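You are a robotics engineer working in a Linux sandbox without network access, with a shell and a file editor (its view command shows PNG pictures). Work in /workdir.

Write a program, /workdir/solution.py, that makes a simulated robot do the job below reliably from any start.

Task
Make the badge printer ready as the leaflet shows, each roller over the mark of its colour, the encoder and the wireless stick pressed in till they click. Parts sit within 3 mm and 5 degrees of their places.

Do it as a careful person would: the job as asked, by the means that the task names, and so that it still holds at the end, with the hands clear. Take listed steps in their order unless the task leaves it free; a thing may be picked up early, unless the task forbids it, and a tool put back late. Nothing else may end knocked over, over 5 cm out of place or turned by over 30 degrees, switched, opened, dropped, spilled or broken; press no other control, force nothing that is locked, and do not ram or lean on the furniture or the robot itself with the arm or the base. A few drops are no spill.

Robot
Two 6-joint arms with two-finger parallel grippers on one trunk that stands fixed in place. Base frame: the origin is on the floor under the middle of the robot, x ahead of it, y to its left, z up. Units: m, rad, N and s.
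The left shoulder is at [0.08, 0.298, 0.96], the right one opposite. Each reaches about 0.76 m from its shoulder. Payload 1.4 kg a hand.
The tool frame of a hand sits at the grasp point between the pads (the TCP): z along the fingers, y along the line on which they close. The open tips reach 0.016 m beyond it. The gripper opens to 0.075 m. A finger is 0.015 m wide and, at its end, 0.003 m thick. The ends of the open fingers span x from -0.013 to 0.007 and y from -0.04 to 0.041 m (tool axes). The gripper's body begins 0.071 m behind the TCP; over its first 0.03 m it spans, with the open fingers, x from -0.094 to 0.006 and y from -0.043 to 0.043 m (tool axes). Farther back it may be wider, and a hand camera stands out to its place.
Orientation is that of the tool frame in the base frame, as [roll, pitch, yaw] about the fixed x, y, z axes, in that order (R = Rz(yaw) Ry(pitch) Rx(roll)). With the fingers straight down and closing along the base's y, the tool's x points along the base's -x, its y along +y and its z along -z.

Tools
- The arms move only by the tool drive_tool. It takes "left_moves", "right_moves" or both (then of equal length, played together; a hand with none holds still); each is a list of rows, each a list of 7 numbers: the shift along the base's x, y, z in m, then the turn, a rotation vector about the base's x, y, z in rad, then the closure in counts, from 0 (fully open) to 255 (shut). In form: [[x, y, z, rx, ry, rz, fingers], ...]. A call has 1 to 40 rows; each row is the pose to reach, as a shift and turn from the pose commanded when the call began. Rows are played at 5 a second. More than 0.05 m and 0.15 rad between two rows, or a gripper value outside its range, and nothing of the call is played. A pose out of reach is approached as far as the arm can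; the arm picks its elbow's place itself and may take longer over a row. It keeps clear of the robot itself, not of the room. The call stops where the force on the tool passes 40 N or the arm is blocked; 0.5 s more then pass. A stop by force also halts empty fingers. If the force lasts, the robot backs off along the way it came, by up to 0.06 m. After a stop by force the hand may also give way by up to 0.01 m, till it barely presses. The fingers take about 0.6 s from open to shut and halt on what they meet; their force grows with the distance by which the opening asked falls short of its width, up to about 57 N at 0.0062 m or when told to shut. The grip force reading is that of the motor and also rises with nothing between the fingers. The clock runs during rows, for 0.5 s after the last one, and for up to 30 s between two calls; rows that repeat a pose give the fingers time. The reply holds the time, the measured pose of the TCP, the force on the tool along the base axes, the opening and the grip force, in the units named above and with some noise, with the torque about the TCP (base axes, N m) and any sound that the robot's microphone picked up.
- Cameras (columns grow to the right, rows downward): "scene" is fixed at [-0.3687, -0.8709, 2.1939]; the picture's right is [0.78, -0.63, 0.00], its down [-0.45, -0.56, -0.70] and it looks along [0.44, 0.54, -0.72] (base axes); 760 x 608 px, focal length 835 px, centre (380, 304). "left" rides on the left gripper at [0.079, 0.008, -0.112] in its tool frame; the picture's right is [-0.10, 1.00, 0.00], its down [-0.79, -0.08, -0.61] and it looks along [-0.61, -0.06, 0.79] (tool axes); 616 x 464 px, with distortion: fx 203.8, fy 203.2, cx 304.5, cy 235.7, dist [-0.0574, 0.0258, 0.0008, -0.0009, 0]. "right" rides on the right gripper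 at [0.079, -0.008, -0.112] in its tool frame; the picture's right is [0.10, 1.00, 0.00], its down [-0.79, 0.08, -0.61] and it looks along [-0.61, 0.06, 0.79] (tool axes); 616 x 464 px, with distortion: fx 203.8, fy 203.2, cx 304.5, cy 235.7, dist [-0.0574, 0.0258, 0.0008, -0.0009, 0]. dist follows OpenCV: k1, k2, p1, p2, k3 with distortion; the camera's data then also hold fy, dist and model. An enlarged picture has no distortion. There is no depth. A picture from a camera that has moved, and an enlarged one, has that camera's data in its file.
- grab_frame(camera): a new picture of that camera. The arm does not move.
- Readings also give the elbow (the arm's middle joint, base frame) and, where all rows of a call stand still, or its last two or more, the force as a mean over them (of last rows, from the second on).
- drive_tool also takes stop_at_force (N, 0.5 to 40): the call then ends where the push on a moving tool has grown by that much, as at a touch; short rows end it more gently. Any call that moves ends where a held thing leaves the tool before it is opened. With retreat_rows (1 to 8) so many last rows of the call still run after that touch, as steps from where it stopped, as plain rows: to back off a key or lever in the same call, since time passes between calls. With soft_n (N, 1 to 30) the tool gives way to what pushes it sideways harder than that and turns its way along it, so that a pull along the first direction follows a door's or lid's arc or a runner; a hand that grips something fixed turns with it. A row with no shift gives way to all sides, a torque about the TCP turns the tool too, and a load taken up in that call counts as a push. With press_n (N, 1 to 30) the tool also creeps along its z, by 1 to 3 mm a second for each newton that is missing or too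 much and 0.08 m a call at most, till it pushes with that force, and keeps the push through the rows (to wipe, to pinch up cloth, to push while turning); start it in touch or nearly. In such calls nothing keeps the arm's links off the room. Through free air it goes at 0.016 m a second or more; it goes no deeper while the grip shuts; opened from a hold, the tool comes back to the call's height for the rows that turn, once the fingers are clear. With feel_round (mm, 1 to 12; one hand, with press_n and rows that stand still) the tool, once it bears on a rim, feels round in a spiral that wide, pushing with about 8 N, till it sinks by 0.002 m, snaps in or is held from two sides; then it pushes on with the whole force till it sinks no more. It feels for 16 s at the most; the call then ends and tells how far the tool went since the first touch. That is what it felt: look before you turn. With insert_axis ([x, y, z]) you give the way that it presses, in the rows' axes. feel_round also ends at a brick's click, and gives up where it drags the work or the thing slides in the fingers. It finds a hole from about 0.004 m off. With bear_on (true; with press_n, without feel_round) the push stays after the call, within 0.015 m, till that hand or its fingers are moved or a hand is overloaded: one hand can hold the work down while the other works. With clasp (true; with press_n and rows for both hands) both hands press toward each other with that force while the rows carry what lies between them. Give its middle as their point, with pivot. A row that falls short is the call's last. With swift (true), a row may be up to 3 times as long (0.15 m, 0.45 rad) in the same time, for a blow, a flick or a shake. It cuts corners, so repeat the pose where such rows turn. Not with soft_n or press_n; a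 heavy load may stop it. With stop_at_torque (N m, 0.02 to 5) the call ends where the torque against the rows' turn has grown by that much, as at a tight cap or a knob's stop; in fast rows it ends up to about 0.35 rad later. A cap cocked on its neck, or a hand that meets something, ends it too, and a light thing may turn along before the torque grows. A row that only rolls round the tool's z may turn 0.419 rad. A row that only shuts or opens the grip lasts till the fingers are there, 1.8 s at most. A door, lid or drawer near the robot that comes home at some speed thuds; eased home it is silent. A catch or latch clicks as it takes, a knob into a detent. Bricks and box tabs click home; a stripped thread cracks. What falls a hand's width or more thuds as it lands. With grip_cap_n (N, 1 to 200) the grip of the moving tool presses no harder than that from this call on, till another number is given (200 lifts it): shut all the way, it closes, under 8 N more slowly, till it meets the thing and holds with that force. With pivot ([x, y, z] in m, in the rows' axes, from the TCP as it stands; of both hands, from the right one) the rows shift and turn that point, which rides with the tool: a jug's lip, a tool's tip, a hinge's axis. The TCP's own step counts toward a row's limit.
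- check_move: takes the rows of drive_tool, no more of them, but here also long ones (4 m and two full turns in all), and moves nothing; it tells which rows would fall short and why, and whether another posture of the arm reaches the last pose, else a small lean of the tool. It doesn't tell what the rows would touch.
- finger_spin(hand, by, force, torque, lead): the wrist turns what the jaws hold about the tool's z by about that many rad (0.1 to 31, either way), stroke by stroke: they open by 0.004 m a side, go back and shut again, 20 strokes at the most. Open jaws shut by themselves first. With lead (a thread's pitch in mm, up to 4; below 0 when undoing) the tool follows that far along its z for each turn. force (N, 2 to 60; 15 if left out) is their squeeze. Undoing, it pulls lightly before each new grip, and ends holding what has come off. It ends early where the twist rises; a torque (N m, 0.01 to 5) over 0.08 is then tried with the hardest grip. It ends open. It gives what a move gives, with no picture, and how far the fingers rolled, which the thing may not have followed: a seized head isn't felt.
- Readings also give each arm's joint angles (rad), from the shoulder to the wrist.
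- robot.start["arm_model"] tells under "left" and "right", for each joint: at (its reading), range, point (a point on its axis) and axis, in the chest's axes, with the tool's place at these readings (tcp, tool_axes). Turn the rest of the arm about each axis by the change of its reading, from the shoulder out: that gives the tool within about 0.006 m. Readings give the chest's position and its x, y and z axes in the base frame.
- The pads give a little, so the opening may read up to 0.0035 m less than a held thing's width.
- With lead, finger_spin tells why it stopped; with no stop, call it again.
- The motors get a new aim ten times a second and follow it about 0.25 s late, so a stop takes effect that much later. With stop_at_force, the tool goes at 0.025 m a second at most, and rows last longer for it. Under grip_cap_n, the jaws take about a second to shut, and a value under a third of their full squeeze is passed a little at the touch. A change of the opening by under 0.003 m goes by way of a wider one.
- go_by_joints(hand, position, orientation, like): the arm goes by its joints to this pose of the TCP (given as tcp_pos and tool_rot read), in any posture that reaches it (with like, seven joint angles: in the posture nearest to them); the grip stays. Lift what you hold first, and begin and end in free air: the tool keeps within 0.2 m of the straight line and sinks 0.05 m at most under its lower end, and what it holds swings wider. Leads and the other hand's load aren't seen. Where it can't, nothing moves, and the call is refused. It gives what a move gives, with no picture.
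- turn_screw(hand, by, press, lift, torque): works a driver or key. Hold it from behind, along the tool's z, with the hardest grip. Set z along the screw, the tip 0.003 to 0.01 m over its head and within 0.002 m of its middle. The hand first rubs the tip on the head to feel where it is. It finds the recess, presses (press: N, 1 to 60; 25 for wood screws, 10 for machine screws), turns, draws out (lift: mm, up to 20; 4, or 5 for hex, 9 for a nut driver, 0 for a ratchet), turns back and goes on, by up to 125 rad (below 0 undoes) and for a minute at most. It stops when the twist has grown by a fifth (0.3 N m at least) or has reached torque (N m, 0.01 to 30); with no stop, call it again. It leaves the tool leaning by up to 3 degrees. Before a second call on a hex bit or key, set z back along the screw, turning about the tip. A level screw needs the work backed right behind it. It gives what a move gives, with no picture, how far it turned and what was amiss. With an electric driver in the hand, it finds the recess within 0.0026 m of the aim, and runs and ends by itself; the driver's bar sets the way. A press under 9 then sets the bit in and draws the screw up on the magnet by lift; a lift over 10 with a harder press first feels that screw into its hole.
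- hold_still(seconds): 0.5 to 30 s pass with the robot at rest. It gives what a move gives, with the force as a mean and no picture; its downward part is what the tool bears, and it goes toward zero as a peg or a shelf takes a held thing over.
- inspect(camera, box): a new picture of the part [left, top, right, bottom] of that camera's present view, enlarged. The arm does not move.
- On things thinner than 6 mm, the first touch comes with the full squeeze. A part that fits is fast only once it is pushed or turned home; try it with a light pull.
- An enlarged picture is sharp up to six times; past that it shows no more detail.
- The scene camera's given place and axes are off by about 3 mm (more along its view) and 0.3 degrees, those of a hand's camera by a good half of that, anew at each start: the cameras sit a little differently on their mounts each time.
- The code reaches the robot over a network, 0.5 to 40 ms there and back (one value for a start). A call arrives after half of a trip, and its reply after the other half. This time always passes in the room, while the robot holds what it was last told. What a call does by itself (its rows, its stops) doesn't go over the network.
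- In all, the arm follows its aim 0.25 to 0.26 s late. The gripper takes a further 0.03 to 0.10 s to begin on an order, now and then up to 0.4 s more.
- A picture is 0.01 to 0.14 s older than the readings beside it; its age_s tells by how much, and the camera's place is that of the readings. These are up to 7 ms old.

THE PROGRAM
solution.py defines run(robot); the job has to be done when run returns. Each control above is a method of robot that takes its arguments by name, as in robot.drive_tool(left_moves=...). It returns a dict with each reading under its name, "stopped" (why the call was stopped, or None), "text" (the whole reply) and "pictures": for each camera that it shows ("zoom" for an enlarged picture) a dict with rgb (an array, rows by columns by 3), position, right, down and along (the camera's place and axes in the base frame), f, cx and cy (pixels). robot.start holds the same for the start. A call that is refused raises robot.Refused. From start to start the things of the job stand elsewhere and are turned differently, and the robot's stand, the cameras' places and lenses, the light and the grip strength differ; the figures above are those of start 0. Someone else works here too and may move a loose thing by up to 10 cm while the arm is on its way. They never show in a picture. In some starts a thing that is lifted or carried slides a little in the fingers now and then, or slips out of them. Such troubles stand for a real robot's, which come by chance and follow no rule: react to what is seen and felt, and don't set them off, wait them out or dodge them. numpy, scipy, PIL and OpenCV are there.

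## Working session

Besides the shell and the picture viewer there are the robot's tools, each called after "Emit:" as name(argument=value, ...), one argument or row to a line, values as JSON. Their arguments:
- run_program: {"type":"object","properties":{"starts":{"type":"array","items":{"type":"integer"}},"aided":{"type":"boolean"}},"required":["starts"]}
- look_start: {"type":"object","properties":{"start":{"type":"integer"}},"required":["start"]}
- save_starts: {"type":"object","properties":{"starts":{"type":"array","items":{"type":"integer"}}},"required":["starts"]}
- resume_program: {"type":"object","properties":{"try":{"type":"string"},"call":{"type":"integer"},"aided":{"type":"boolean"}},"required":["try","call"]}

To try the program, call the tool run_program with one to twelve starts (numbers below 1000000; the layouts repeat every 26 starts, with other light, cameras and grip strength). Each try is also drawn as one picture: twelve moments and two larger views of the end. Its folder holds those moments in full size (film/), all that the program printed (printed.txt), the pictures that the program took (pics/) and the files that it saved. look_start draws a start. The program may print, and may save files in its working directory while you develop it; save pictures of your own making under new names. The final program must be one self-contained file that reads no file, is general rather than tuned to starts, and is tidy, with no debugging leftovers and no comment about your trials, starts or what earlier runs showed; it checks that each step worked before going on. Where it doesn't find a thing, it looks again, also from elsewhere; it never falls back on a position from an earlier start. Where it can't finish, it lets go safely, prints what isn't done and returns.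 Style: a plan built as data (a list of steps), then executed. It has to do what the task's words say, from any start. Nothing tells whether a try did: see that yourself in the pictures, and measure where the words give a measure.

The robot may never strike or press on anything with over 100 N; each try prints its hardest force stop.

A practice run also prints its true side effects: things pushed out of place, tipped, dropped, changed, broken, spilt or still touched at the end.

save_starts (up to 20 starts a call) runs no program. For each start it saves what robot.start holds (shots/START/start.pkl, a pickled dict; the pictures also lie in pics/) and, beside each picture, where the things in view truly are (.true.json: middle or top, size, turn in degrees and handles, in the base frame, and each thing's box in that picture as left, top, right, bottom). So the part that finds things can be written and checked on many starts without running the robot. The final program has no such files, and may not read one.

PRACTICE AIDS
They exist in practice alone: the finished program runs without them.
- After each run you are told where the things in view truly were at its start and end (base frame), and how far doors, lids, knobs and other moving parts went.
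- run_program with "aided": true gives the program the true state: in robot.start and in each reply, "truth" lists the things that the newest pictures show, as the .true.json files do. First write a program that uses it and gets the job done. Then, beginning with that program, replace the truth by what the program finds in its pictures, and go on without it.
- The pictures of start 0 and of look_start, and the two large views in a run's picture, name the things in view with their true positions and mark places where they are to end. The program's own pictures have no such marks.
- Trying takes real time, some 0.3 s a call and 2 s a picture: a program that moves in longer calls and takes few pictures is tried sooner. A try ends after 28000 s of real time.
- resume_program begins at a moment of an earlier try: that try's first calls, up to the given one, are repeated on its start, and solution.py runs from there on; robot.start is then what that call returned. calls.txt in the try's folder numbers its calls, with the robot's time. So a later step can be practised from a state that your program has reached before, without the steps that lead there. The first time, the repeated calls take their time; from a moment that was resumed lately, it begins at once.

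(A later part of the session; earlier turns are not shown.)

```bash
cd /workdir/runs; awk '/PLAN card weight/{f=1} f' 017_start4/log.txt | cut -c1-200 | grep -v "pic.* \(hood\|hopper\|printer\) " | head -110
```

```text
PLAN card weight right cost2.1 w28 gap 46 tilt45 q[  8  51  73  65  44 100] -> tilt45 q[36 53 51 36 24 24] to [587.4 -2.3 821.4] c277 0.0s
  r p28 dq[-14.0 -12.3 40.3 11.3 81.4 156.1] miss[-0.3 -0.0 0.2 -0.9 -0.6 -0.1] mm[2.1 -0.1 -1.5] gap45.5 t562 c279 
    pic103 card weight q0.52 n61 d[-0.9 1.1 1.4 0.2 -0.2 0.0] sd[1.7 1.5 1.3 0.3 0.3 0.8]
    pic103 card weight q0.60 n71 d[-0.3 3.6 1.7 0.1 -0.4 0.1] sd[4.0 3.9 3.7 0.7 0.7 1.0]
    pic104 card weight q0.45 n23 d[-0.0 0.0 -0.0 0.0 0.0 0.0] sd[0.4 0.2 0.3 0.2 0.2 0.3]
    pic104 card weight q0.56 n28 d[-2.9 1.0 -2.0 0.1 0.5 -0.0] sd[3.6 3.6 3.5 0.6 0.6 0.7]
  r p8 dq[-0.1 3.7 2.5 -5.4 0.8 -0.4] miss[-0.1 -0.4 -0.1 -0.5 -0.1 -0.8] mm[2.8 0.0 2.7] gap45.5 t566 c282 
    pic105 card weight q0.53 n65 d[0.9 0.7 -0.3 0.1 0.4 0.0] sd[1.2 0.7 0.8 0.4 0.4 0.5]
    pic105 card weight q0.53 n64 d[0.9 0.7 -0.2 0.2 0.5 -0.1] sd[3.7 3.6 3.6 0.7 0.7 0.8]
  r p5 dq[0.2 0.4 0.0 0.6 0.0 0.3] miss[0.2 0.7 -0.1 0.4 -0.0 0.5] mm[-2.1 1.3 -3.9] gap45.5 t567 c284 
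  r p5 dq[0.0 -0.5 0.0 0.0 0.5 0.3] miss[0.1 0.4 -0.1 0.0 -0.1 -0.2] mm[-1.2 0.9 -2.8] gap45.5 t569 c285 
  r p5 dq[0.3 0.0 0.0 0.0 1.1 0.6] miss[0.0 0.0 0.0 -0.1 -0.0 -0.2] mm[-0.2 0.5 -0.3] gap45.5 t570 c286 
  r p8 dq[-0.5 1.8 0.5 -2.6 -1.1 0.0] miss[0.0 -0.1 -0.3 -0.2 -0.2 -0.2] mm[2.9 1.0 1.1] gap45.5 t573 c287 
  r p5 dq[-0.3 0.0 0.0 0.6 -0.5 0.0] miss[-0.2 -0.0 0.1 -0.0 -0.3 -0.1] mm[-0.6 -0.9 -0.5] gap45.5 t574 c288 
  fingers 0.0 -> 27.6
  r p8 dq[-0.0 -4.1 -1.3 5.4 0.0 -0.1] miss[-0.0 0.4 -0.1 -0.4 0.1 -0.0] mm[1.1 -0.1 -2.7] gap27.6 t579 c290 
    pic106 card weight q0.45 n46 d[-1.3 0.1 -0.2 -0.2 0.7 0.4] sd[1.6 0.9 1.5 1.2 2.0 1.2]
    pic106 card weight q0.49 n49 d[-1.5 0.4 0.5 0.1 2.7 -1.2] sd[4.5 0.9 4.0 1.2 7.0 1.2]
    pic106 card weight q0.48 n48 d[-1.4 0.4 0.5 0.2 2.7 -1.6] sd[7.9 2.1 7.0 5.0 12.0 5.0]
RELEASE cost0.8 gap36 drop0.0 at[587.4 -2.3 179.5] wanted [587.4 -2.3 179.5]
   !! ['heard: thud', 'stopped in row 10 (right hand): the held thing left the tool; the commanded pose is now the measured one']
SAY card weight: it slipped out of the fingers
  l p28 dq[-31.1 18.9 -43.4 4.9 11.7 13.6] miss[-0.4 0.1 0.6 -0.1 -0.2 -0.2] mm[-0.6 -2.9 -4.5] gap0.0 t586 c293 
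  r p28 dq[12.6 -19.5 3.5 -18.6 -28.8 -73.2] miss[-0.2 -2.2 1.1 0.2 0.4 1.5] mm[-5.8 -3.8 9.7] gap0.0 t590 c294 
    pic109 catcher q0.75 n63 d[0.3 0.2 -1.6 0.1 -0.1 -0.0] sd[0.8 0.9 1.2 0.2 0.2 0.2]
ROUND [107, 108, 109, 110] prin1.00 leaf0.69 rest0.45 stan0.45 lid0.45 catc0.72
  l p28 dq[3.9 -10.1 13.9 16.0 -4.9 6.5] miss[-0.3 0.4 -0.4 0.0 0.1 0.1] mm[2.5 -1.2 -0.4] gap0.0 t599 c299 
  r p28 dq[4.7 -7.1 13.1 15.4 -7.3 6.2] miss[-0.1 -2.0 -0.1 1.5 0.7 1.5] mm[-6.1 -5.0 11.0] gap0.0 t602 c300 
    pic111 roller rest q0.78 n83 d[0.2 0.2 -0.2 0.0 -0.0 0.0] sd[0.6 0.6 0.7 0.2 0.2 0.2]
    pic114 roller rest q0.77 n42 d[0.7 0.1 -0.8 -0.0 -0.0 -0.1] sd[0.5 0.6 0.7 0.2 0.2 0.2]
    pic111 stick stand q0.52 n16 d[0.5 0.4 -0.9 0.1 -0.1 0.1] sd[0.5 0.6 0.6 0.2 0.2 1.2]
    pic111 stick stand q0.76 n24 d[0.7 1.2 -2.0 0.2 0.0 0.1] sd[6.5 4.6 5.8 0.6 0.6 1.3]
    pic114 stick stand q0.62 n19 d[-0.4 -0.0 -0.2 0.0 -0.0 -0.1] sd[0.6 0.5 0.6 0.2 0.2 1.0]
    pic113 catcher q0.69 n41 d[-0.1 0.3 -0.8 0.1 -0.0 -0.0] sd[0.5 0.7 1.0 0.2 0.2 0.2]
ROUND [111, 112, 113, 114] prin1.00 leaf0.69 rest0.75 stan0.68 weig0.70 lid0.47 catc0.72
FOUND printer [588.1 128.5 -0.5], leaflet [851.0 63.8 2.4], roller rest [381.3 295.0 -10.9], stick stand [472.9 -5.3 17.8], feed roller [588.9 154.4 -0.1], cleaning roller [588.4 101.4 -0.4], encoder 
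PLAN card weight right cost2.1 w28 gap 46 tilt45 q[ 8 52 70 66 44 99] -> tilt45 q[35 53 51 36 24 24] to [587.5 -2.1 821.7] c304 0.0s
  l p28 dq[27.8 -9.3 28.8 -20.9 -6.8 -19.9] miss[-0.1 -0.2 -0.2 0.4 0.2 -0.0] mm[0.4 -1.5 1.4] gap0.0 t608 c305 
  r p28 dq[-20.7 37.0 -0.7 -14.9 37.4 73.4] miss[-0.2 -0.8 -0.2 1.4 0.7 1.5] mm[-0.9 -3.3 8.1] gap46.3 t612 c306 
    pic115 card weight q0.56 n71 d[-0.2 2.6 0.8 0.2 -0.1 0.1] sd[1.7 1.5 1.2 0.3 0.3 1.1]
    pic116 card weight q0.42 n24 d[-0.1 -0.1 0.0 0.0 0.0 -0.0] sd[0.3 0.2 0.3 0.2 0.2 0.3]
    pic116 card weight q0.56 n31 d[-2.6 -1.0 -1.9 0.0 0.5 -0.0] sd[3.6 3.6 3.5 0.6 0.6 0.7]
  r p8 dq[0.2 4.7 2.2 -6.9 -0.3 -1.5] miss[-0.1 -1.1 0.9 1.0 0.3 1.4] mm[-4.6 -2.1 5.2] gap46.3 t616 c309 
    pic117 card weight q0.55 n65 d[-0.9 0.6 -0.1 0.3 0.3 -0.2] sd[1.1 0.7 0.8 0.4 0.4 0.5]
  r p5 dq[0.0 0.5 0.0 -1.6 -0.4 -0.6] miss[-0.1 -0.6 0.1 0.6 0.4 0.7] mm[-0.4 -1.8 4.5] gap46.3 t617 c311 
  r p5 dq[0.3 0.6 0.0 -0.7 0.0 -0.7] miss[-0.1 -0.7 0.6 -0.1 0.0 0.6] mm[-0.9 -0.9 2.8] gap46.3 t619 c312 
  r p5 dq[-0.3 0.0 0.0 -0.6 -0.9 -1.0] miss[-0.2 0.0 -0.1 0.8 0.0 0.3] mm[-2.1 -1.5 0.5] gap46.3 t621 c313 
  r p5 dq[0.0 0.0 0.0 -0.7 -0.4 -0.8] miss[-0.1 -0.1 0.2 -0.1 -0.0 -0.0] mm[-0.5 -0.5 0.1] gap46.3 t623 c314 
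  r p8 dq[0.5 3.7 -1.6 -0.5 1.1 0.4] miss[-0.1 -0.9 0.8 -0.1 0.5 1.4] mm[-0.4 -2.0 4.0] gap46.3 t625 c315 
  r p5 dq[-0.4 0.0 0.0 -0.8 -1.7 -1.8] miss[-0.1 -0.0 0.3 -0.1 0.1 0.1] mm[-1.3 -1.4 -0.5] gap46.3 t627 c316 
  r p5 dq[0.2 0.0 0.0 -0.4 0.0 -0.5] miss[-0.1 -0.3 0.7 -0.1 0.0 0.5] mm[-2.4 -0.8 -0.1] gap46.3 t629 c317 
  r p5 dq[0.0 0.0 0.0 -0.8 0.0 -0.8] miss[-0.0 -0.1 0.2 0.2 0.1 0.0] mm[-1.9 -0.6 0.2] gap46.3 t630 c318 
  r p5 dq[0.2 0.0 0.0 -0.4 0.3 0.0] miss[0.1 0.1 -0.0 0.4 0.4 0.4] mm[-1.1 -0.8 0.3] gap46.3 t632 c319 
  fingers 0.0 -> 27.6
  r p8 dq[-0.0 -4.1 -1.3 5.4 0.0 -0.0] miss[-0.2 -0.9 0.5 0.7 0.1 0.5] mm[-2.9 -1.8 4.8] gap27.6 t637 c321 
    pic118 card weight q0.46 n47 d[-0.1 0.4 -0.4 0.8 0.4 -0.1] sd[1.6 0.9 1.5 1.2 2.0 1.2]
    pic118 card weight q0.47 n47 d[-0.1 0.4 -0.5 0.8 0.4 -0.1] sd[4.5 0.9 4.0 1.2 7.0 1.2]
    pic118 card weight q0.51 n50 d[0.4 0.9 0.5 1.6 2.0 -2.3] sd[7.9 2.1 7.0 5.0 12.0 5.0]
RELEASE cost0.8 gap36 drop0.0 at[587.4 -2.2 179.5] wanted [587.5 -2.1 179.5]
  r p28 dq[27.8 4.3 -27.2 -24.7 -21.2 -75.4] miss[0.3 -2.4 4.2 -2.5 0.5 0.7] mm[-5.4 -0.9 2.9] gap27.6 t644 c323 REL[3.8 0.7 56.3 -0.5 1.2 -0.6]
    pic119 card weight q0.55 n35 d[0.0 -0.0 0.1 0.2 -0.0 0.0] sd[0.3 0.2 0.3 0.3 0.5 0.3]
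    pic119 card weight q0.55 n35 d[0.1 -0.1 0.1 0.3 -0.0 0.0] sd[4.6 0.9 4.0 1.2 7.0 1.2]
    pic119 card weight q0.55 n35 d[0.1 -0.1 0.1 0.4 -0.0 -0.1] sd[7.9 2.2 7.0 5.0 12.0 5.0]
  r p8 dq[-0.7 2.2 -0.1 -1.6 -1.0 -0.3] miss[0.1 -2.3 2.8 -3.0 -0.3 -0.2] mm[0.1 2.9 11.1] gap27.6 t646 c325 REL[-1.0 -3.5 46.5 -1.5 1.9 0.5]
    pic120 card weight q0.65 n39 d[0.0 -0.0 -0.0 0.1 -0.0 0.0] sd[0.3 0.2 0.3 0.3 0.5 0.3]
    pic120 card weight q0.67 n40 d[0.1 -0.1 -0.0 0.3 -0.0 -0.0] sd[4.6 0.9 4.0 1.2 7.0 1.2]
    pic120 card weight q0.68 n41 d[0.0 -0.1 -0.0 0.3 -0.0 -0.2] sd[7.9 2.2 7.0 5.0 12.0 5.0]
  r p5 dq[0.0 1.1 0.0 0.0 0.4 0.3] miss[0.0 -1.0 2.4 -1.2 0.2 0.8] mm[-3.7 -2.1 -2.1] gap27.6 t649 c327 REL[3.0 1.5 33.0 -1.0 1.0 -0.7]
  r p5 dq[0.0 0.0 0.0 -1.2 0.0 -0.7] miss[0.1 -0.5 1.8 -1.4 -0.1 0.3] mm[-2.3 -0.3 -3.7] gap27.6 t651 c328 REL[1.2 -0.3 32.2 -1.6 2.1 -0.3]
  r p5 dq[0.0 0.0 0.0 -0.6 0.0 -0.9] miss[0.1 -0.4 1.9 -1.5 0.0 0.2] mm[-2.7 -0.8 -4.9] gap27.6 t652 c329 REL[2.0 0.2 28.7 -1.3 2.7 0.2]
    pic121 card weight q0.66 n33 d[0.0 -0.0 -0.1 0.1 0.1 0.0] sd[0.3 0.2 0.3 0.3 0.5 0.3]
    pic121 card weight q0.69 n34 d[-0.1 -0.1 -0.1 0.2 0.1 0.0] sd[4.6 0.9 4.0 1.2 7.0 1.2]
    pic121 card weight q0.69 n34 d[-0.1 -0.1 -0.1 0.2 0.1 -0.0] sd[7.9 2.2 7.0 5.0 12.0 5.0]
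  r p5 dq[0.0 0.4 -2.8 2.6 0.0 0.6] miss[0.1 -0.5 2.8 -2.5 -0.1 0.3] mm[-3.2 -0.7 -8.0] gap27.6 t655 c331 REL[2.0 0.1 27.1 -2.0 2.4 -0.3]
  r p5 dq[0.0 0.5 -2.7 2.3 0.0 -1.1] miss[0.1 -0.4 2.7 -2.3 0.0 0.2] mm[-3.2 -1.5 -8.2] gap27.6 t657 c332 REL[2.3 0.6 26.9 -1.3 2.4 0.3]
  r p5 dq[0.0 0.5 -2.8 2.3 0.3 0.0] miss[0.0 -0.5 1.6 -0.6 0.0 0.1] mm[-4.0 -2.3 -4.3] gap27.6 t660 c333 REL[3.2 1.8 30.8 -0.8 2.0 0.1]
    pic122 card weight q0.65 n40 d[-0.0 -0.0 0.1 0.0 -0.1 0.0] sd[0.3 0.2 0.3 0.3 0.5 0.3]
    pic122 card weight q0.66 n41 d[-0.2 -0.1 0.0 0.0 -0.1 0.1] sd[4.6 0.9 4.0 1.2 7.0 1.2]
    pic122 card weight q0.66 n41 d[-0.3 -0.1 0.0 0.0 -0.1 0.1] sd[7.9 2.2 7.0 5.0 12.0 5.0]
  r p5 dq[0.0 0.0 -0.9 0.0 -0.4 0.3] miss[0.0 -0.2 1.1 -0.3 0.1 0.4] mm[-2.9 -1.8 -4.1] gap27.6 t662 c335 REL[2.0 1.2 31.9 -1.4 1.9 -0.2]
  r p5 dq[0.0 0.0 0.0 -0.9 0.0 -0.3] miss[0.1 -0.3 1.3 -0.9 0.1 0.3] mm[-2.5 -0.3 -3.9] gap27.6 t663 c336 REL[1.6 -0.1 30.2 -1.8 2.6 -0.1]
  r p5 dq[0.0 0.7 -2.6 2.3 0.2 -0.4] miss[0.1 -0.7 2.5 -1.9 0.2 0.2] mm[-2.8 -1.7 -4.7] gap27.6 t666 c337 REL[1.7 1.1 30.4 -1.3 2.6 -0.1]
    pic123 card weight q0.58 n31 d[-0.0 0.0 -0.0 -0.0 0.1 -0.0] sd[0.3 0.2 0.3 0.3 0.5 0.3]
    pic123 card weight q0.59 n32 d[0.0 0.1 -0.0 -0.0 0.2 -0.2] sd[4.6 0.9 4.0 1.2 7.0 1.2]
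    pic123 card weight q0.58 n32 d[0.1 0.1 0.0 -0.0 0.2 -0.4] sd[7.9 2.2 7.0 5.0 12.0 5.0]
  r p5 dq[0.0 0.7 -2.8 2.3 -0.5 -0.3] miss[-0.0 -0.7 2.7 -1.9 0.0 -0.0] mm[-3.5 -2.8 -5.9] gap27.6 t669 c339 REL[2.4 2.1 29.2 -1.3 2.3 0.1]
  r p5 dq[0.0 0.8 -2.9 2.1 0.0 0.2] miss[0.1 -0.8 2.7 -1.7 0.1 0.5] mm[-4.2 -1.9 -5.3] gap27.6 t671 c340 REL[3.2 1.3 29.8 -1.6 2.2 -0.3]
  r p5 dq[0.0 0.9 -2.8 1.8 0.0 -0.8] miss[0.1 -0.9 2.9 -2.0 0.1 0.4] mm[-4.1 -2.1 -5.2] gap27.6 t674 c341 REL[3.1 1.3 29.8 -1.4 2.3 -0.0]
    pic124 card weight q0.61 n34 d[0.0 -0.0 -0.0 -0.0 -0.1 -0.0] sd[0.3 0.2 0.3 0.3 0.5 0.3]
    pic124 card weight q0.62 n34 d[-0.0 -0.1 -0.1 -0.0 -0.1 0.1] sd[4.6 0.9 4.0 1.2 7.0 1.2]
    pic124 card weight q0.62 n34 d[-0.0 -0.1 -0.1 -0.0 -0.1 0.1] sd[7.9 2.2 7.0 5.0 12.0 5.0]
  r p4 dq[0.0 0.5 0.0 0.0 0.0 0.0] miss[0.1 -0.5 1.7 -2.1 -0.1 0.1] mm[-0.4 1.7 -0.9] gap27.6 t676 c343 REL[2.7 1.1 24.3 -1.6 2.0 -0.1]
  r p4 dq[-0.1 1.3 -0.3 -1.1 -0.0 -0.0] miss[-0.0 -1.3 2.0 -1.4 0.1 0.0] mm[-2.2 -1.8 2.8] gap27.6 t678 c344 REL[2.0 1.8 18.2 -2.0 2.6 -0.1]
  r p4 dq[0.1 1.3 -0.3 -1.0 0.0 0.0] miss[0.1 -1.0 1.5 -1.1 0.1 0.1] mm[-1.8 0.0 2.8] gap27.6 t680 c345 REL[1.5 -0.0 12.1 -2.3 3.1 -0.1]
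  r p4 dq[-0.1 1.0 0.3 -1.3 -0.1 -0.1] miss[0.2 -1.2 2.8 -3.2 0.6 -0.1] mm[-0.7 -0.3 2.2] gap27.6 t683 c346 REL[-0.0 0.3 5.7 -2.9 4.9 -0.3]
  r p4 dq[0.0 0.7 0.5 -1.2 0.0 0.0] miss[0.0 -1.3 2.5 -3.4 0.8 -0.0] mm[1.6 -1.1 5.8] gap27.6 t685 c347 REL[-2.5 1.0 4.3 -3.7 7.1 -0.8]
  r p4 dq[0.3 0.3 0.9 -1.2 0.2 0.2] miss[0.3 -1.1 2.5 -3.7 1.9 -0.1] mm[1.4 -1.4 6.0] gap27.8 t687 c348 REL[-2.5 1.8 4.6 -3.9 9.9 -1.8]
  r p8 push5 dq[0.0 0.2 0.1 -0.3 0.0 0.0] miss[0.2 -0.9 2.6 -4.0 0.8 -0.3] mm[-0.0 -0.3 2.8] gap27.8 t690 c349 REL[-3.3 2.0 6.0 -4.5 12.0 -2.0]
  r p4 dq[0.4 0.6 0.9 -1.4 0.3 0.3] miss[-0.0 -0.6 1.3 -3.5 1.3 -0.3] mm[5.2 -1.3 8.5] gap27.8 t693 c350 REL[-6.3 1.3 7.2 -5.3 14.9 -2.9]
    pic125 card weight q0.33 n5 d[0.0 -0.0 -0.1 0.0 -0.1 0.0] sd[0.3 0.2 0.3 0.3 0.5 0.3]
    pic125 card weight q0.45 n6 d[0.1 0.0 -0.2 0.3 3.9 0.1] sd[4.6 0.9 4.0 1.2 7.0 1.2]
    pic125 card weight q0.43 n8 d[-4.9 -0.4 0.4 -1.0 -6.6 -0.2] sd[7.9 2.2 7.0 5.0 12.0 5.0]
  r p8 dq[-0.0 -1.1 -0.5 1.6 -0.0 -0.0] miss[0.2 -2.7 0.6 -0.4 -0.2 0.0] mm[0.5 3.3 23.0] gap27.8 t695 c352 REL[-6.2 -1.7 39.2 -6.4 21.0 -3.0]
  r p8 dq[-2.6 14.1 -34.0 41.3 -8.9 1.0] miss[0.0 -2.4 3.9 -2.8 0.3 0.3] mm[-1.5 -1.8 5.7] gap27.8 t703 c353 REL[0.5 2.1 18.0 -0.8 1.3 -0.5]
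    pic126 card weight q0.21 n6 d[-0.1 0.1 -0.1 0.1 0.2 0.0] sd[0.3 0.2 0.3 0.3 0.5 0.3]
    pic126 card weight q0.63 n29 d[3.5 0.3 1.2 0.4 -15.9 0.7] sd[4.6 0.9 4.0 1.2 7.0 1.2]
    pic126 card weight q0.62 n29 d[3.5 0.1 1.2 0.2 -15.9 2.0] sd[8.0 2.2 7.0 5.0 12.0 5.0]
  r p5 dq[2.2 -2.6 9.2 -10.8 6.2 -1.8] miss[0.2 -3.3 3.2 -1.0 0.3 0.1] mm[-5.8 -2.0 14.6] gap27.8 t708 c355 REL[8.4 2.4 27.8 1.8 -7.7 -0.4]
  r p5 dq[0.0 0.0 6.0 -10.2 0.4 -0.7] miss[0.2 -1.8 2.1 -1.7 0.8 -0.3] mm[-1.6 -1.8 8.8] gap27.6 t712 c356 REL[3.0 2.1 22.3 -0.1 -2.6 -0.4]
  r p5 dq[0.0 1.6 0.0 -1.9 -0.4 -0.3] miss[0.0 -1.2 1.7 -1.1 0.4 0.3] mm[-1.8 -2.3 3.7] gap27.6 t714 c357 REL[2.1 1.6 15.1 -0.7 -1.8 -0.4]
```

```bash
cd /workdir/runs; sed -n 1,40p 017_start4/log.txt | cut -c1-200; awk '/PLAN encoder/{f=1} f' 017_start1/log.txt | cut -c1-200 | head -36
```

```text
    pic2 75 q0.70 n63 d[1.9 -0.1 -2.0 -0.1 0.0 -0.0] sd[2.4 2.4 2.4 0.1 0.1 0.1]
  fingers 0.0 -> 0.0
    pic4 75 q0.71 n64 d[0.0 0.9 0.9 0.0 0.0 -0.0] sd[2.4 2.4 2.4 0.1 0.1 0.1]
  fingers 0.0 -> 0.0
    pic5 printer q0.64 n379 d[-2.0 -19.9 9.7 -2.6 1.9 -1.0] sd[32.1 31.5 22.9 2.3 3.4 3.8]
    pic7 printer q0.49 n3 d[-0.0 -0.1 0.0 0.0 0.0 -0.0] sd[0.3 0.4 0.4 0.2 0.2 0.1]
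    pic7 printer q0.53 n3 d[-0.7 -0.3 -0.6 -0.0 0.1 0.0] sd[5.6 4.9 4.6 0.6 0.6 0.6]
    pic5 hood q0.84 n22 d[0.2 -0.2 -0.4 0.1 0.0 0.0] sd[0.4 0.8 0.9 0.2 0.2 0.4]
    pic6 encoder q0.68 n3 d[-0.1 0.0 -0.0 0.0 0.0 0.0] sd[0.7 0.6 0.7 0.2 0.2 2.3]
    pic8 hopper q0.58 n24 d[-0.2 0.2 -0.2 -0.0 0.0 0.1] sd[0.4 0.4 0.7 0.2 0.2 0.4]
ROUND [5, 6, 7, 8] prin1.00 leaf0.69 enco0.57 hood0.74 hopp0.52 catc0.71
  l p28 dq[5.5 -9.0 13.1 18.4 -2.5 5.1] miss[-0.1 -0.8 0.6 0.0 -0.1 0.2] mm[-2.6 -1.2 1.4] gap0.0 t43 c15 
  r p28 dq[4.9 -9.9 15.2 14.3 -5.9 6.2] miss[-0.0 0.0 -0.3 0.1 0.1 0.0] mm[0.7 -0.2 0.9] gap0.0 t46 c16 
    pic9 printer q0.67 n310 d[0.4 3.0 -2.1 0.5 0.0 0.0] sd[2.6 4.9 3.2 0.5 0.3 0.4]
    pic10 printer q0.54 n6 d[-0.0 0.0 0.0 -0.0 0.0 0.0] sd[0.5 0.6 0.5 0.1 0.2 0.1]
    pic10 printer q0.55 n6 d[-0.4 0.0 -0.3 0.0 0.0 -0.0] sd[5.6 5.3 5.3 0.6 0.6 0.6]
    pic11 printer q0.64 n29 d[-2.3 4.5 0.8 0.3 0.1 0.2] sd[2.6 4.5 2.5 0.4 0.3 0.4]
    pic12 printer q0.68 n315 d[-1.7 -0.3 -0.4 -0.3 -0.1 0.3] sd[1.3 0.6 1.0 0.3 0.2 0.3]
    pic9 hood q0.79 n20 d[0.3 0.2 -0.4 0.0 0.0 0.0] sd[0.7 1.1 1.0 0.2 0.2 0.3]
    pic10 hood q0.83 n30 d[-0.1 -0.3 -0.6 0.0 0.0 0.0] sd[0.5 0.9 0.9 0.2 0.2 0.3]
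    pic12 hood q0.16 n4 d[0.0 0.1 -0.1 0.0 0.0 0.0] sd[0.6 1.1 0.9 0.2 0.2 0.3]
    pic12 hood q0.80 n27 d[-2.6 -3.3 -4.8 0.2 0.2 -0.3] sd[5.6 7.7 7.8 0.6 0.6 0.7]
    pic9 encoder q0.74 n6 d[-0.2 0.0 -0.1 -0.0 0.0 -0.0] sd[0.9 0.6 0.7 0.2 0.2 2.3]
    pic10 encoder q0.76 n6 d[-0.1 -0.0 -0.1 -0.0 0.0 -0.0] sd[0.8 0.6 0.7 0.2 0.2 2.1]
    pic9 hopper q0.39 n15 d[-0.9 -2.5 -0.9 -0.1 -0.1 0.3] sd[0.7 0.9 0.8 0.2 0.2 0.4]
    pic9 hopper q0.78 n35 d[0.5 -3.2 -6.1 0.1 -0.4 0.4] sd[4.8 8.3 7.9 0.6 0.6 0.7]
    pic11 hopper q0.79 n59 d[1.1 -1.5 -1.5 0.0 -0.1 0.0] sd[2.5 3.5 3.6 0.4 0.4 0.4]
    pic12 hopper q0.73 n30 d[-0.0 -0.0 -0.1 0.0 -0.0 0.0] sd[0.9 1.1 1.6 0.3 0.3 0.3]
    pic11 catcher q0.70 n43 d[-0.5 0.3 0.6 0.0 0.1 -0.0] sd[0.8 1.6 1.8 0.3 0.2 0.4]
    pic12 roller rest q0.62 n47 d[-2.1 -0.9 -0.1 0.0 -0.0 0.2] sd[2.7 2.5 1.2 0.2 0.3 0.4]
    pic9 ribbon cassette q0.69 n91 d[-0.0 -0.0 -0.2 0.1 -0.0 -0.0] sd[0.3 0.4 0.9 0.3 0.2 0.2]
    pic12 stick stand q0.69 n21 d[0.0 -0.4 -0.0 0.0 0.0 -0.2] sd[0.7 1.3 0.8 0.2 0.3 2.1]
    pic9 hopper lid q0.37 n2 d[0.2 -0.0 -0.3 -0.0 -0.1 -0.0] sd[0.7 1.2 1.0 0.2 0.3 0.7]
    pic9 hopper lid q0.33 n2 d[0.3 0.3 -0.6 -0.0 -0.1 -0.1] sd[6.2 6.1 6.7 0.6 0.7 0.9]
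    pic11 hopper lid q0.54 n19 d[0.1 -0.0 -0.2 -0.0 -0.0 -0.0] sd[0.5 0.5 1.0 0.2 0.2 0.7]
    pic11 hopper lid q0.55 n20 d[0.5 -0.2 -1.3 0.0 0.0 -0.0] sd[4.6 4.6 3.7 0.6 0.6 0.9]
ROUND [9, 10, 11, 12] prin1.00 leaf0.69 rest0.64 stan0.68 enco0.57 cass0.67 hood0.75 hopp0.75 stac0.54 weig0.72 lid0.49 catc0.71
PLAN feed roller left cost2.6 w22 gap 39 tilt25 q[ -4  19 125  14   4   4] -> tilt25 q[-16  58  42  59  -5 -16] to [591.4 153.0 810.0] c20 0.0s
  r p28 dq[-78.5 -11.7 32.8 -20.2 -6.6 -25.3] miss[-0.1 0.1 0.2 -0.3 -0.1 -0.5] mm[-0.2 -0.4 -1.4] gap0.0 t61 c21 
  l p28 dq[-27.3 0.2 48.8 -60.6 -3.4 -16.8] miss[-0.1 0.5 -0.1 0.1 -0.1 -0.4] mm[-0.7 -0.3 -2.1] gap40.0 t65 c22 
PLAN encoder left cost0.1 w30 gap 48 tilt0 q[ 39  46  75  60   0 -60] -> tilt0 q[  -9   55   45   82    0 -100] to [535.2 168.7 798.8] c99 0.0s
  l p28 dq[56.0 -10.1 28.5 -3.7 3.2 -42.8] miss[0.3 -0.1 0.2 -0.2 -0.2 0.5] mm[-2.3 1.9 -0.4] gap47.5 t216 c100 
    pic45 encoder q0.71 n41 d[0.3 -0.2 -4.5 -0.0 0.2 -0.1] sd[1.6 1.8 1.4 0.3 0.3 1.7]
  l p8 dq[-0.4 4.2 2.3 -6.4 0.1 -0.5] miss[-0.1 -0.0 0.1 -0.1 -0.1 -0.1] mm[0.1 -0.1 -0.2] gap47.5 t219 c102 
    pic46 encoder q0.00 n0 d[0.1 0.2 0.0 0.0 -0.0 0.0] sd[0.8 0.9 0.8 0.3 0.3 0.4]
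    pic46 encoder q0.01 n0 d[0.9 2.1 1.2 0.0 0.0 -0.0] sd[3.6 3.7 3.6 0.7 0.7 0.7]
  l p8 dq[0.1 1.9 0.7 -2.6 0.1 0.1] miss[-0.1 0.2 0.0 0.1 0.0 -0.2] mm[-0.3 -1.6 -1.2] gap47.5 t222 c104 
  l p5 dq[0.5 0.0 0.0 -0.2 0.8 0.3] miss[-0.2 -0.0 0.0 -0.0 0.1 0.1] mm[0.8 -1.1 0.0] gap47.5 t223 c105 
  l p5 dq[0.2 0.0 0.0 0.0 0.0 0.0] miss[0.0 -0.1 0.2 -0.1 -0.1 -0.0] mm[-0.3 -0.1 0.1] gap47.5 t225 c106 
  fingers 0.0 -> 0.0
SAY encoder: the fingers missed it
  l p28 dq[-20.0 -28.1 -18.4 12.9 9.7 74.2] miss[0.1 -0.2 -0.5 0.3 -0.0 -0.1] mm[0.0 0.4 3.9] gap0.0 t235 c108 
  r p28 dq[74.4 22.9 -49.7 4.6 12.5 21.8] miss[0.1 -0.1 0.5 -0.2 0.2 0.2] mm[-0.7 0.0 -2.3] gap0.0 t240 c109 
    pic47 printer q0.54 n276 d[1.4 -0.3 0.8 0.1 -0.2 -0.2] sd[2.2 2.3 1.7 0.3 0.3 0.3]
    pic47 printer q0.54 n278 d[1.3 -0.2 0.9 0.1 -0.1 -0.2] sd[5.9 5.4 4.7 0.7 0.7 0.7]
    pic50 printer q0.54 n250 d[0.5 0.0 0.4 -0.1 0.0 0.0] sd[2.8 2.4 2.1 0.3 0.3 0.3]
    pic50 printer q0.54 n250 d[0.3 -0.2 0.6 -0.1 0.1 0.0] sd[6.4 5.4 5.2 0.7 0.7 0.7]
    pic47 hood q0.61 n15 d[1.8 -0.6 -0.6 0.1 0.0 0.2] sd[0.7 0.7 0.8 0.2 0.2 0.2]
    pic48 hood q0.56 n27 d[-0.6 -0.2 -1.5 0.2 0.1 -0.2] sd[0.5 0.5 0.8 0.2 0.2 0.2]
    pic47 hopper q0.65 n26 d[0.1 -0.4 -1.5 -0.1 -0.2 0.1] sd[0.6 0.5 0.7 0.2 0.2 0.2]
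    pic49 hopper q0.60 n58 d[0.3 0.1 -0.8 -0.1 -0.1 -0.0] sd[0.6 0.6 0.8 0.2 0.2 0.2]
    pic50 hopper q0.59 n57 d[-0.1 0.0 -0.2 -0.0 0.0 0.0] sd[0.5 0.3 0.6 0.2 0.2 0.2]
    pic49 catcher q0.57 n32 d[-0.2 0.0 0.2 -0.0 0.0 -0.0] sd[0.4 0.6 0.8 0.2 0.2 0.2]
ROUND [47, 48, 49, 50] prin1.00 leaf0.68 rest0.45 stan0.45 cass0.45 hood0.51 hopp0.58 stac0.45 weig0.45 lid0.45 catc0.52
  r p28 dq[4.3 -9.9 14.9 14.9 -6.9 6.9] miss[-0.2 -0.5 0.3 -0.3 -0.1 0.1] mm[-0.1 -0.5 1.6] gap0.0 t259 c114 
  l p28 dq[3.8 -9.7 14.9 15.9 -5.1 6.5] miss[-0.1 -0.5 0.2 -0.0 -0.1 0.1] mm[-1.0 -0.6 1.7] gap0.0 t262 c115 
    pic51 printer q0.65 n310 d[0.5 -1.9 1.1 -0.1 -0.2 -0.1] sd[1.7 2.2 1.6 0.2 0.2 0.3]
    pic52 printer q0.50 n23 d[0.0 -0.1 0.0 0.0 -0.0 -0.0] sd[0.4 0.4 0.4 0.1 0.1 0.1]
    pic52 printer q0.51 n23 d[-0.1 -0.0 0.4 0.1 -0.0 0.0] sd[5.3 5.0 4.8 0.6 0.6 0.6]
    pic53 printer q0.40 n1 d[-0.7 0.5 -0.1 0.0 0.0 0.1] sd[2.3 2.3 1.9 0.3 0.3 0.3]
    pic53 printer q0.49 n1 d[-1.8 0.5 -1.0 -0.0 0.1 0.1] sd[6.1 5.4 5.5 0.7 0.7 0.7]
    pic54 printer q0.59 n280 d[-1.4 0.5 -0.6 -0.0 0.1 0.1] sd[2.3 2.3 1.9 0.3 0.3 0.3]
    pic51 roller rest q0.73 n70 d[-0.2 0.8 -0.4 -0.0 -0.1 0.0] sd[0.5 0.5 0.7 0.2 0.2 0.2]
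    pic52 roller rest q0.72 n34 d[-0.1 0.1 -0.1 -0.0 -0.0 0.0] sd[0.3 0.3 0.6 0.2 0.2 0.1]
    pic54 roller rest q0.66 n22 d[0.3 -0.1 -0.7 -0.0 -0.1 0.0] sd[0.5 0.6 0.7 0.2 0.2 0.2]
    pic51 ribbon cassette q0.52 n94 d[0.4 -0.8 -1.5 -0.1 0.1 0.0] sd[0.3 0.3 0.5 0.2 0.2 0.2]
```

```bash
cd /workdir/runs; grep -n "PLAN\|RELEASE\|DONE\|SAY\|!!" 017_start12/log.txt | cut -c1-200; tail -3 017_start4/calls.txt | cut -c1-300
```

```text
39:PLAN feed roller left cost2.7 w22 gap 39 tilt35 q[-31  29 114   3  -6  -7] -> tilt35 q[-28  55  50  44 -15 -21] to [584.9 47.7 810.3] c20 0.1s
45:SAY feed roller: it is not where it was
95:PLAN feed roller left cost2.7 w22 gap 39 tilt30 q[-32  30 109  12  -6  -9] -> tilt30 q[-28  58  43  53 -13 -23] to [580.6 50.8 811.4] c36 0.1s
111:RELEASE cost1.5 gap29 dropNone at[457.2 13.2 0.0] wanted [580.6 50.8 -0.6]
122:PLAN feed roller left cost2.7 w22 gap 39 tilt30 q[-40  47  79  31 -19 -35] -> tilt30 q[-28  58  43  53 -13 -23] to [580.2 50.6 811.4] c54 0.1s
138:RELEASE cost1.6 gap29 dropNone at[457.2 13.2 0.0] wanted [580.2 50.6 -0.7]
149:PLAN feed roller left cost2.7 w22 gap 39 tilt30 q[-40  46  79  31 -19 -35] -> tilt30 q[-28  58  43  53 -13 -23] to [580.2 50.4 811.4] c71 0.1s
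165:RELEASE cost2.0 gap29 drop0.0 at[580.2 50.2 -0.7] wanted [580.2 50.4 -0.7]
200:DONE feed roller True [-0.1 -0.3 2.3 1.8 0.4 -0.0] t205
201:PLAN cleaning roller left cost2.0 w16 gap 34 tilt40 q[-24  28 120  -7  -2  -2] -> tilt40 q[-34  58  45  42 -20 -25] to [580.4 -0.9 811.5] c96 0.0s
214:RELEASE cost0.9 gap19 drop0.0 at[580.4 -0.9 -0.7] wanted [580.4 -0.9 -0.7]
245:DONE cleaning roller True [0.4 0.6 0.7 -0.0 0.2 0.3] t245
246:PLAN encoder left cost3.7 w18 gap 36 tilt35 q[-6 40 93 12 -4 -4] -> tilt35 q[-31  58  41  50 -16 -24] to [580.9 25.3 801.7] c117 0.7s
258:RELEASE cost3.0 gap20 drop0.003 at[580.7 25.2 -0.7] wanted [580.9 25.3 -0.7]
303:   !! ['heard: snap']
311:DONE encoder True [0.2 0.3 0.4 -0.2 -0.1 0.4] t300
312:PLAN ribbon cassette left cost2.8 w29 gap 47 tilt30 q[  3  42  85  58 -29 -97] -> tilt30 q[-25  55  40  57 -12 -20] to [580.9 25.3 828.8] c149 0.0s
327:RELEASE cost1.4 gap38 drop0.003 at[580.7 25.3 -0.6] wanted [580.9 25.3 -0.7]
354:DONE ribbon cassette True [0.8 -0.1 -0.4 0.1 -0.3 0.4] t340
355:PLAN hood left cost4.1 w20 gap 37 skew10/0 tilt60 q[  5  67  44  10 -10  -4] -> tilt60 q[-16  53  50  39  52  48] to [580.7 25.4 798.9] c171 2.6s
366:RELEASE cost4.1 gap22 drop0.0 at[580.7 25.4 -0.6] wanted [580.7 25.4 -0.6]
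404:DONE hood True [0.1 -0.1 -0.1 0.3 -0.4 -0.6] t407
405:PLAN hopper right cost1.0 w2 gap 19 tilt25 q[ 13  46  69  70  25 105] -> tilt25 q[18 53 45 58  8 18] to [579.2 -105.6 798.6] c202 0.1s
417:RELEASE cost0.2 gap10 drop0.0 at[578.8 -106.1 179.3] wanted [579.2 -105.6 179.4]
451:DONE hopper True [-0.5 -0.4 -0.5 0.4 0.1 0.4] t456
452:PLAN card stack right cost3.1 w57 gap 65 skew0/10 tilt22 q[  4  58  61  77 -15  17] -> tilt22 q[ 11  56  43  68 -17 103] to [580.1 -104.7 831.5] c226 18.9s
463:RELEASE cost1.0 gap64 drop0.03 at[580.0 -104.8 -0.2] wanted [580.1 -104.7 -0.2]
1303:SAY card stack: it does not go in
1307:RELEASE cost1.5 gap63 dropNone at[557.2 -236.8 0.0] wanted [583.0 -103.3 -1.0]
1317:PLAN card stack right cost3.2 w59 gap 75 skew-5/5 tilt25 q[ -5  61  56  58 -24  90] -> tilt25 q[ 10  56  42  70 -21 109] to [578.2 -105.9 838.0] c550 17.5s
1328:RELEASE cost1.9 gap64 drop0.036000000000000004 at[578.2 -105.9 -0.8] wanted [578.2 -105.9 -0.8]
1382:DONE card stack True [0.1 -0.7 -0.2 0.4 0.0 0.1] t1014
1383:PLAN card weight right cost4.5 w30 gap 47 skew-29/0 tilt50 q[  6  70  44  17 -10  -8] -> tilt50 q[31 50 58 43 43 51] to [578.4 -105.4 822.1] c577 4.8s
1394:RELEASE cost1.3 gap33 drop0.0 at[578.8 -105.0 -0.7] wanted [578.4 -105.4 -0.8]
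1430:DONE card weight True [-1.0 1.4 1.9 0.5 -0.0 0.8] t1067
1431:PLAN hopper lid right cost0.8 w36 gap 54 tilt30 q[ 41  30 104  37  30  77] -> tilt30 q[23 51 43 58 12 22] to [579.1 -105.0 845.2] c600 0.0s
1444:RELEASE cost0.5 gap44 drop0.0 at[579.3 -104.8 179.4] wanted [579.1 -105.0 179.4]
1496:DONE hopper lid True [-0.4 0.2 0.0 -0.3 0.0 -0.3] t1113
1497:PLAN catcher right cost3.7 w60 gap 75 tilt25 q[ -8  61  48  48 -10 -21] -> tilt25 q[ 33  36  93  54  26 102] to [382.2 -136.8 740.0] c626 1.5s
1509:RELEASE cost0.1 gap68 dropNone at[382.2 -136.8 22.5] wanted [382.2 -136.8 22.5]
1519:PLAN catcher left cost0.8 w3 gap 20 tilt25 q[-56  58  51  65 -24 -76] -> tilt25 q[-11  50  55  51  -4  -8] to [582.5 155.7 799.6] c642 0.0s
1539:RELEASE cost0.1 gap11 drop0.0 at[582.3 155.8 -0.6] wanted [582.5 155.7 -0.6]
1573:DONE catcher True [-0.0 0.0 -0.4 0.0 0.6 0.6] t1205
1574:PLAN wireless stick left cost0.2 w18 gap 36 tilt20 q[-42  57  49  56 -10 -27] -> tilt20 q[-17  45  60  55  -5 -14] to [534.1 156.3 799.8] c670 0.0s
1590:RELEASE cost0.1 gap26 drop0.0 at[534.1 156.4 179.5] wanted [534.1 156.3 179.5]
1619:   !! ['heard: snap']
1627:DONE wireless stick True [0.7 -0.2 -0.6 -0.1 0.5 0.1] t1253
1628:SAY The printer is ready.
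735 1427.1 s inspect
736 1427.7 s inspect
737 1431.9 s drive_tool
```

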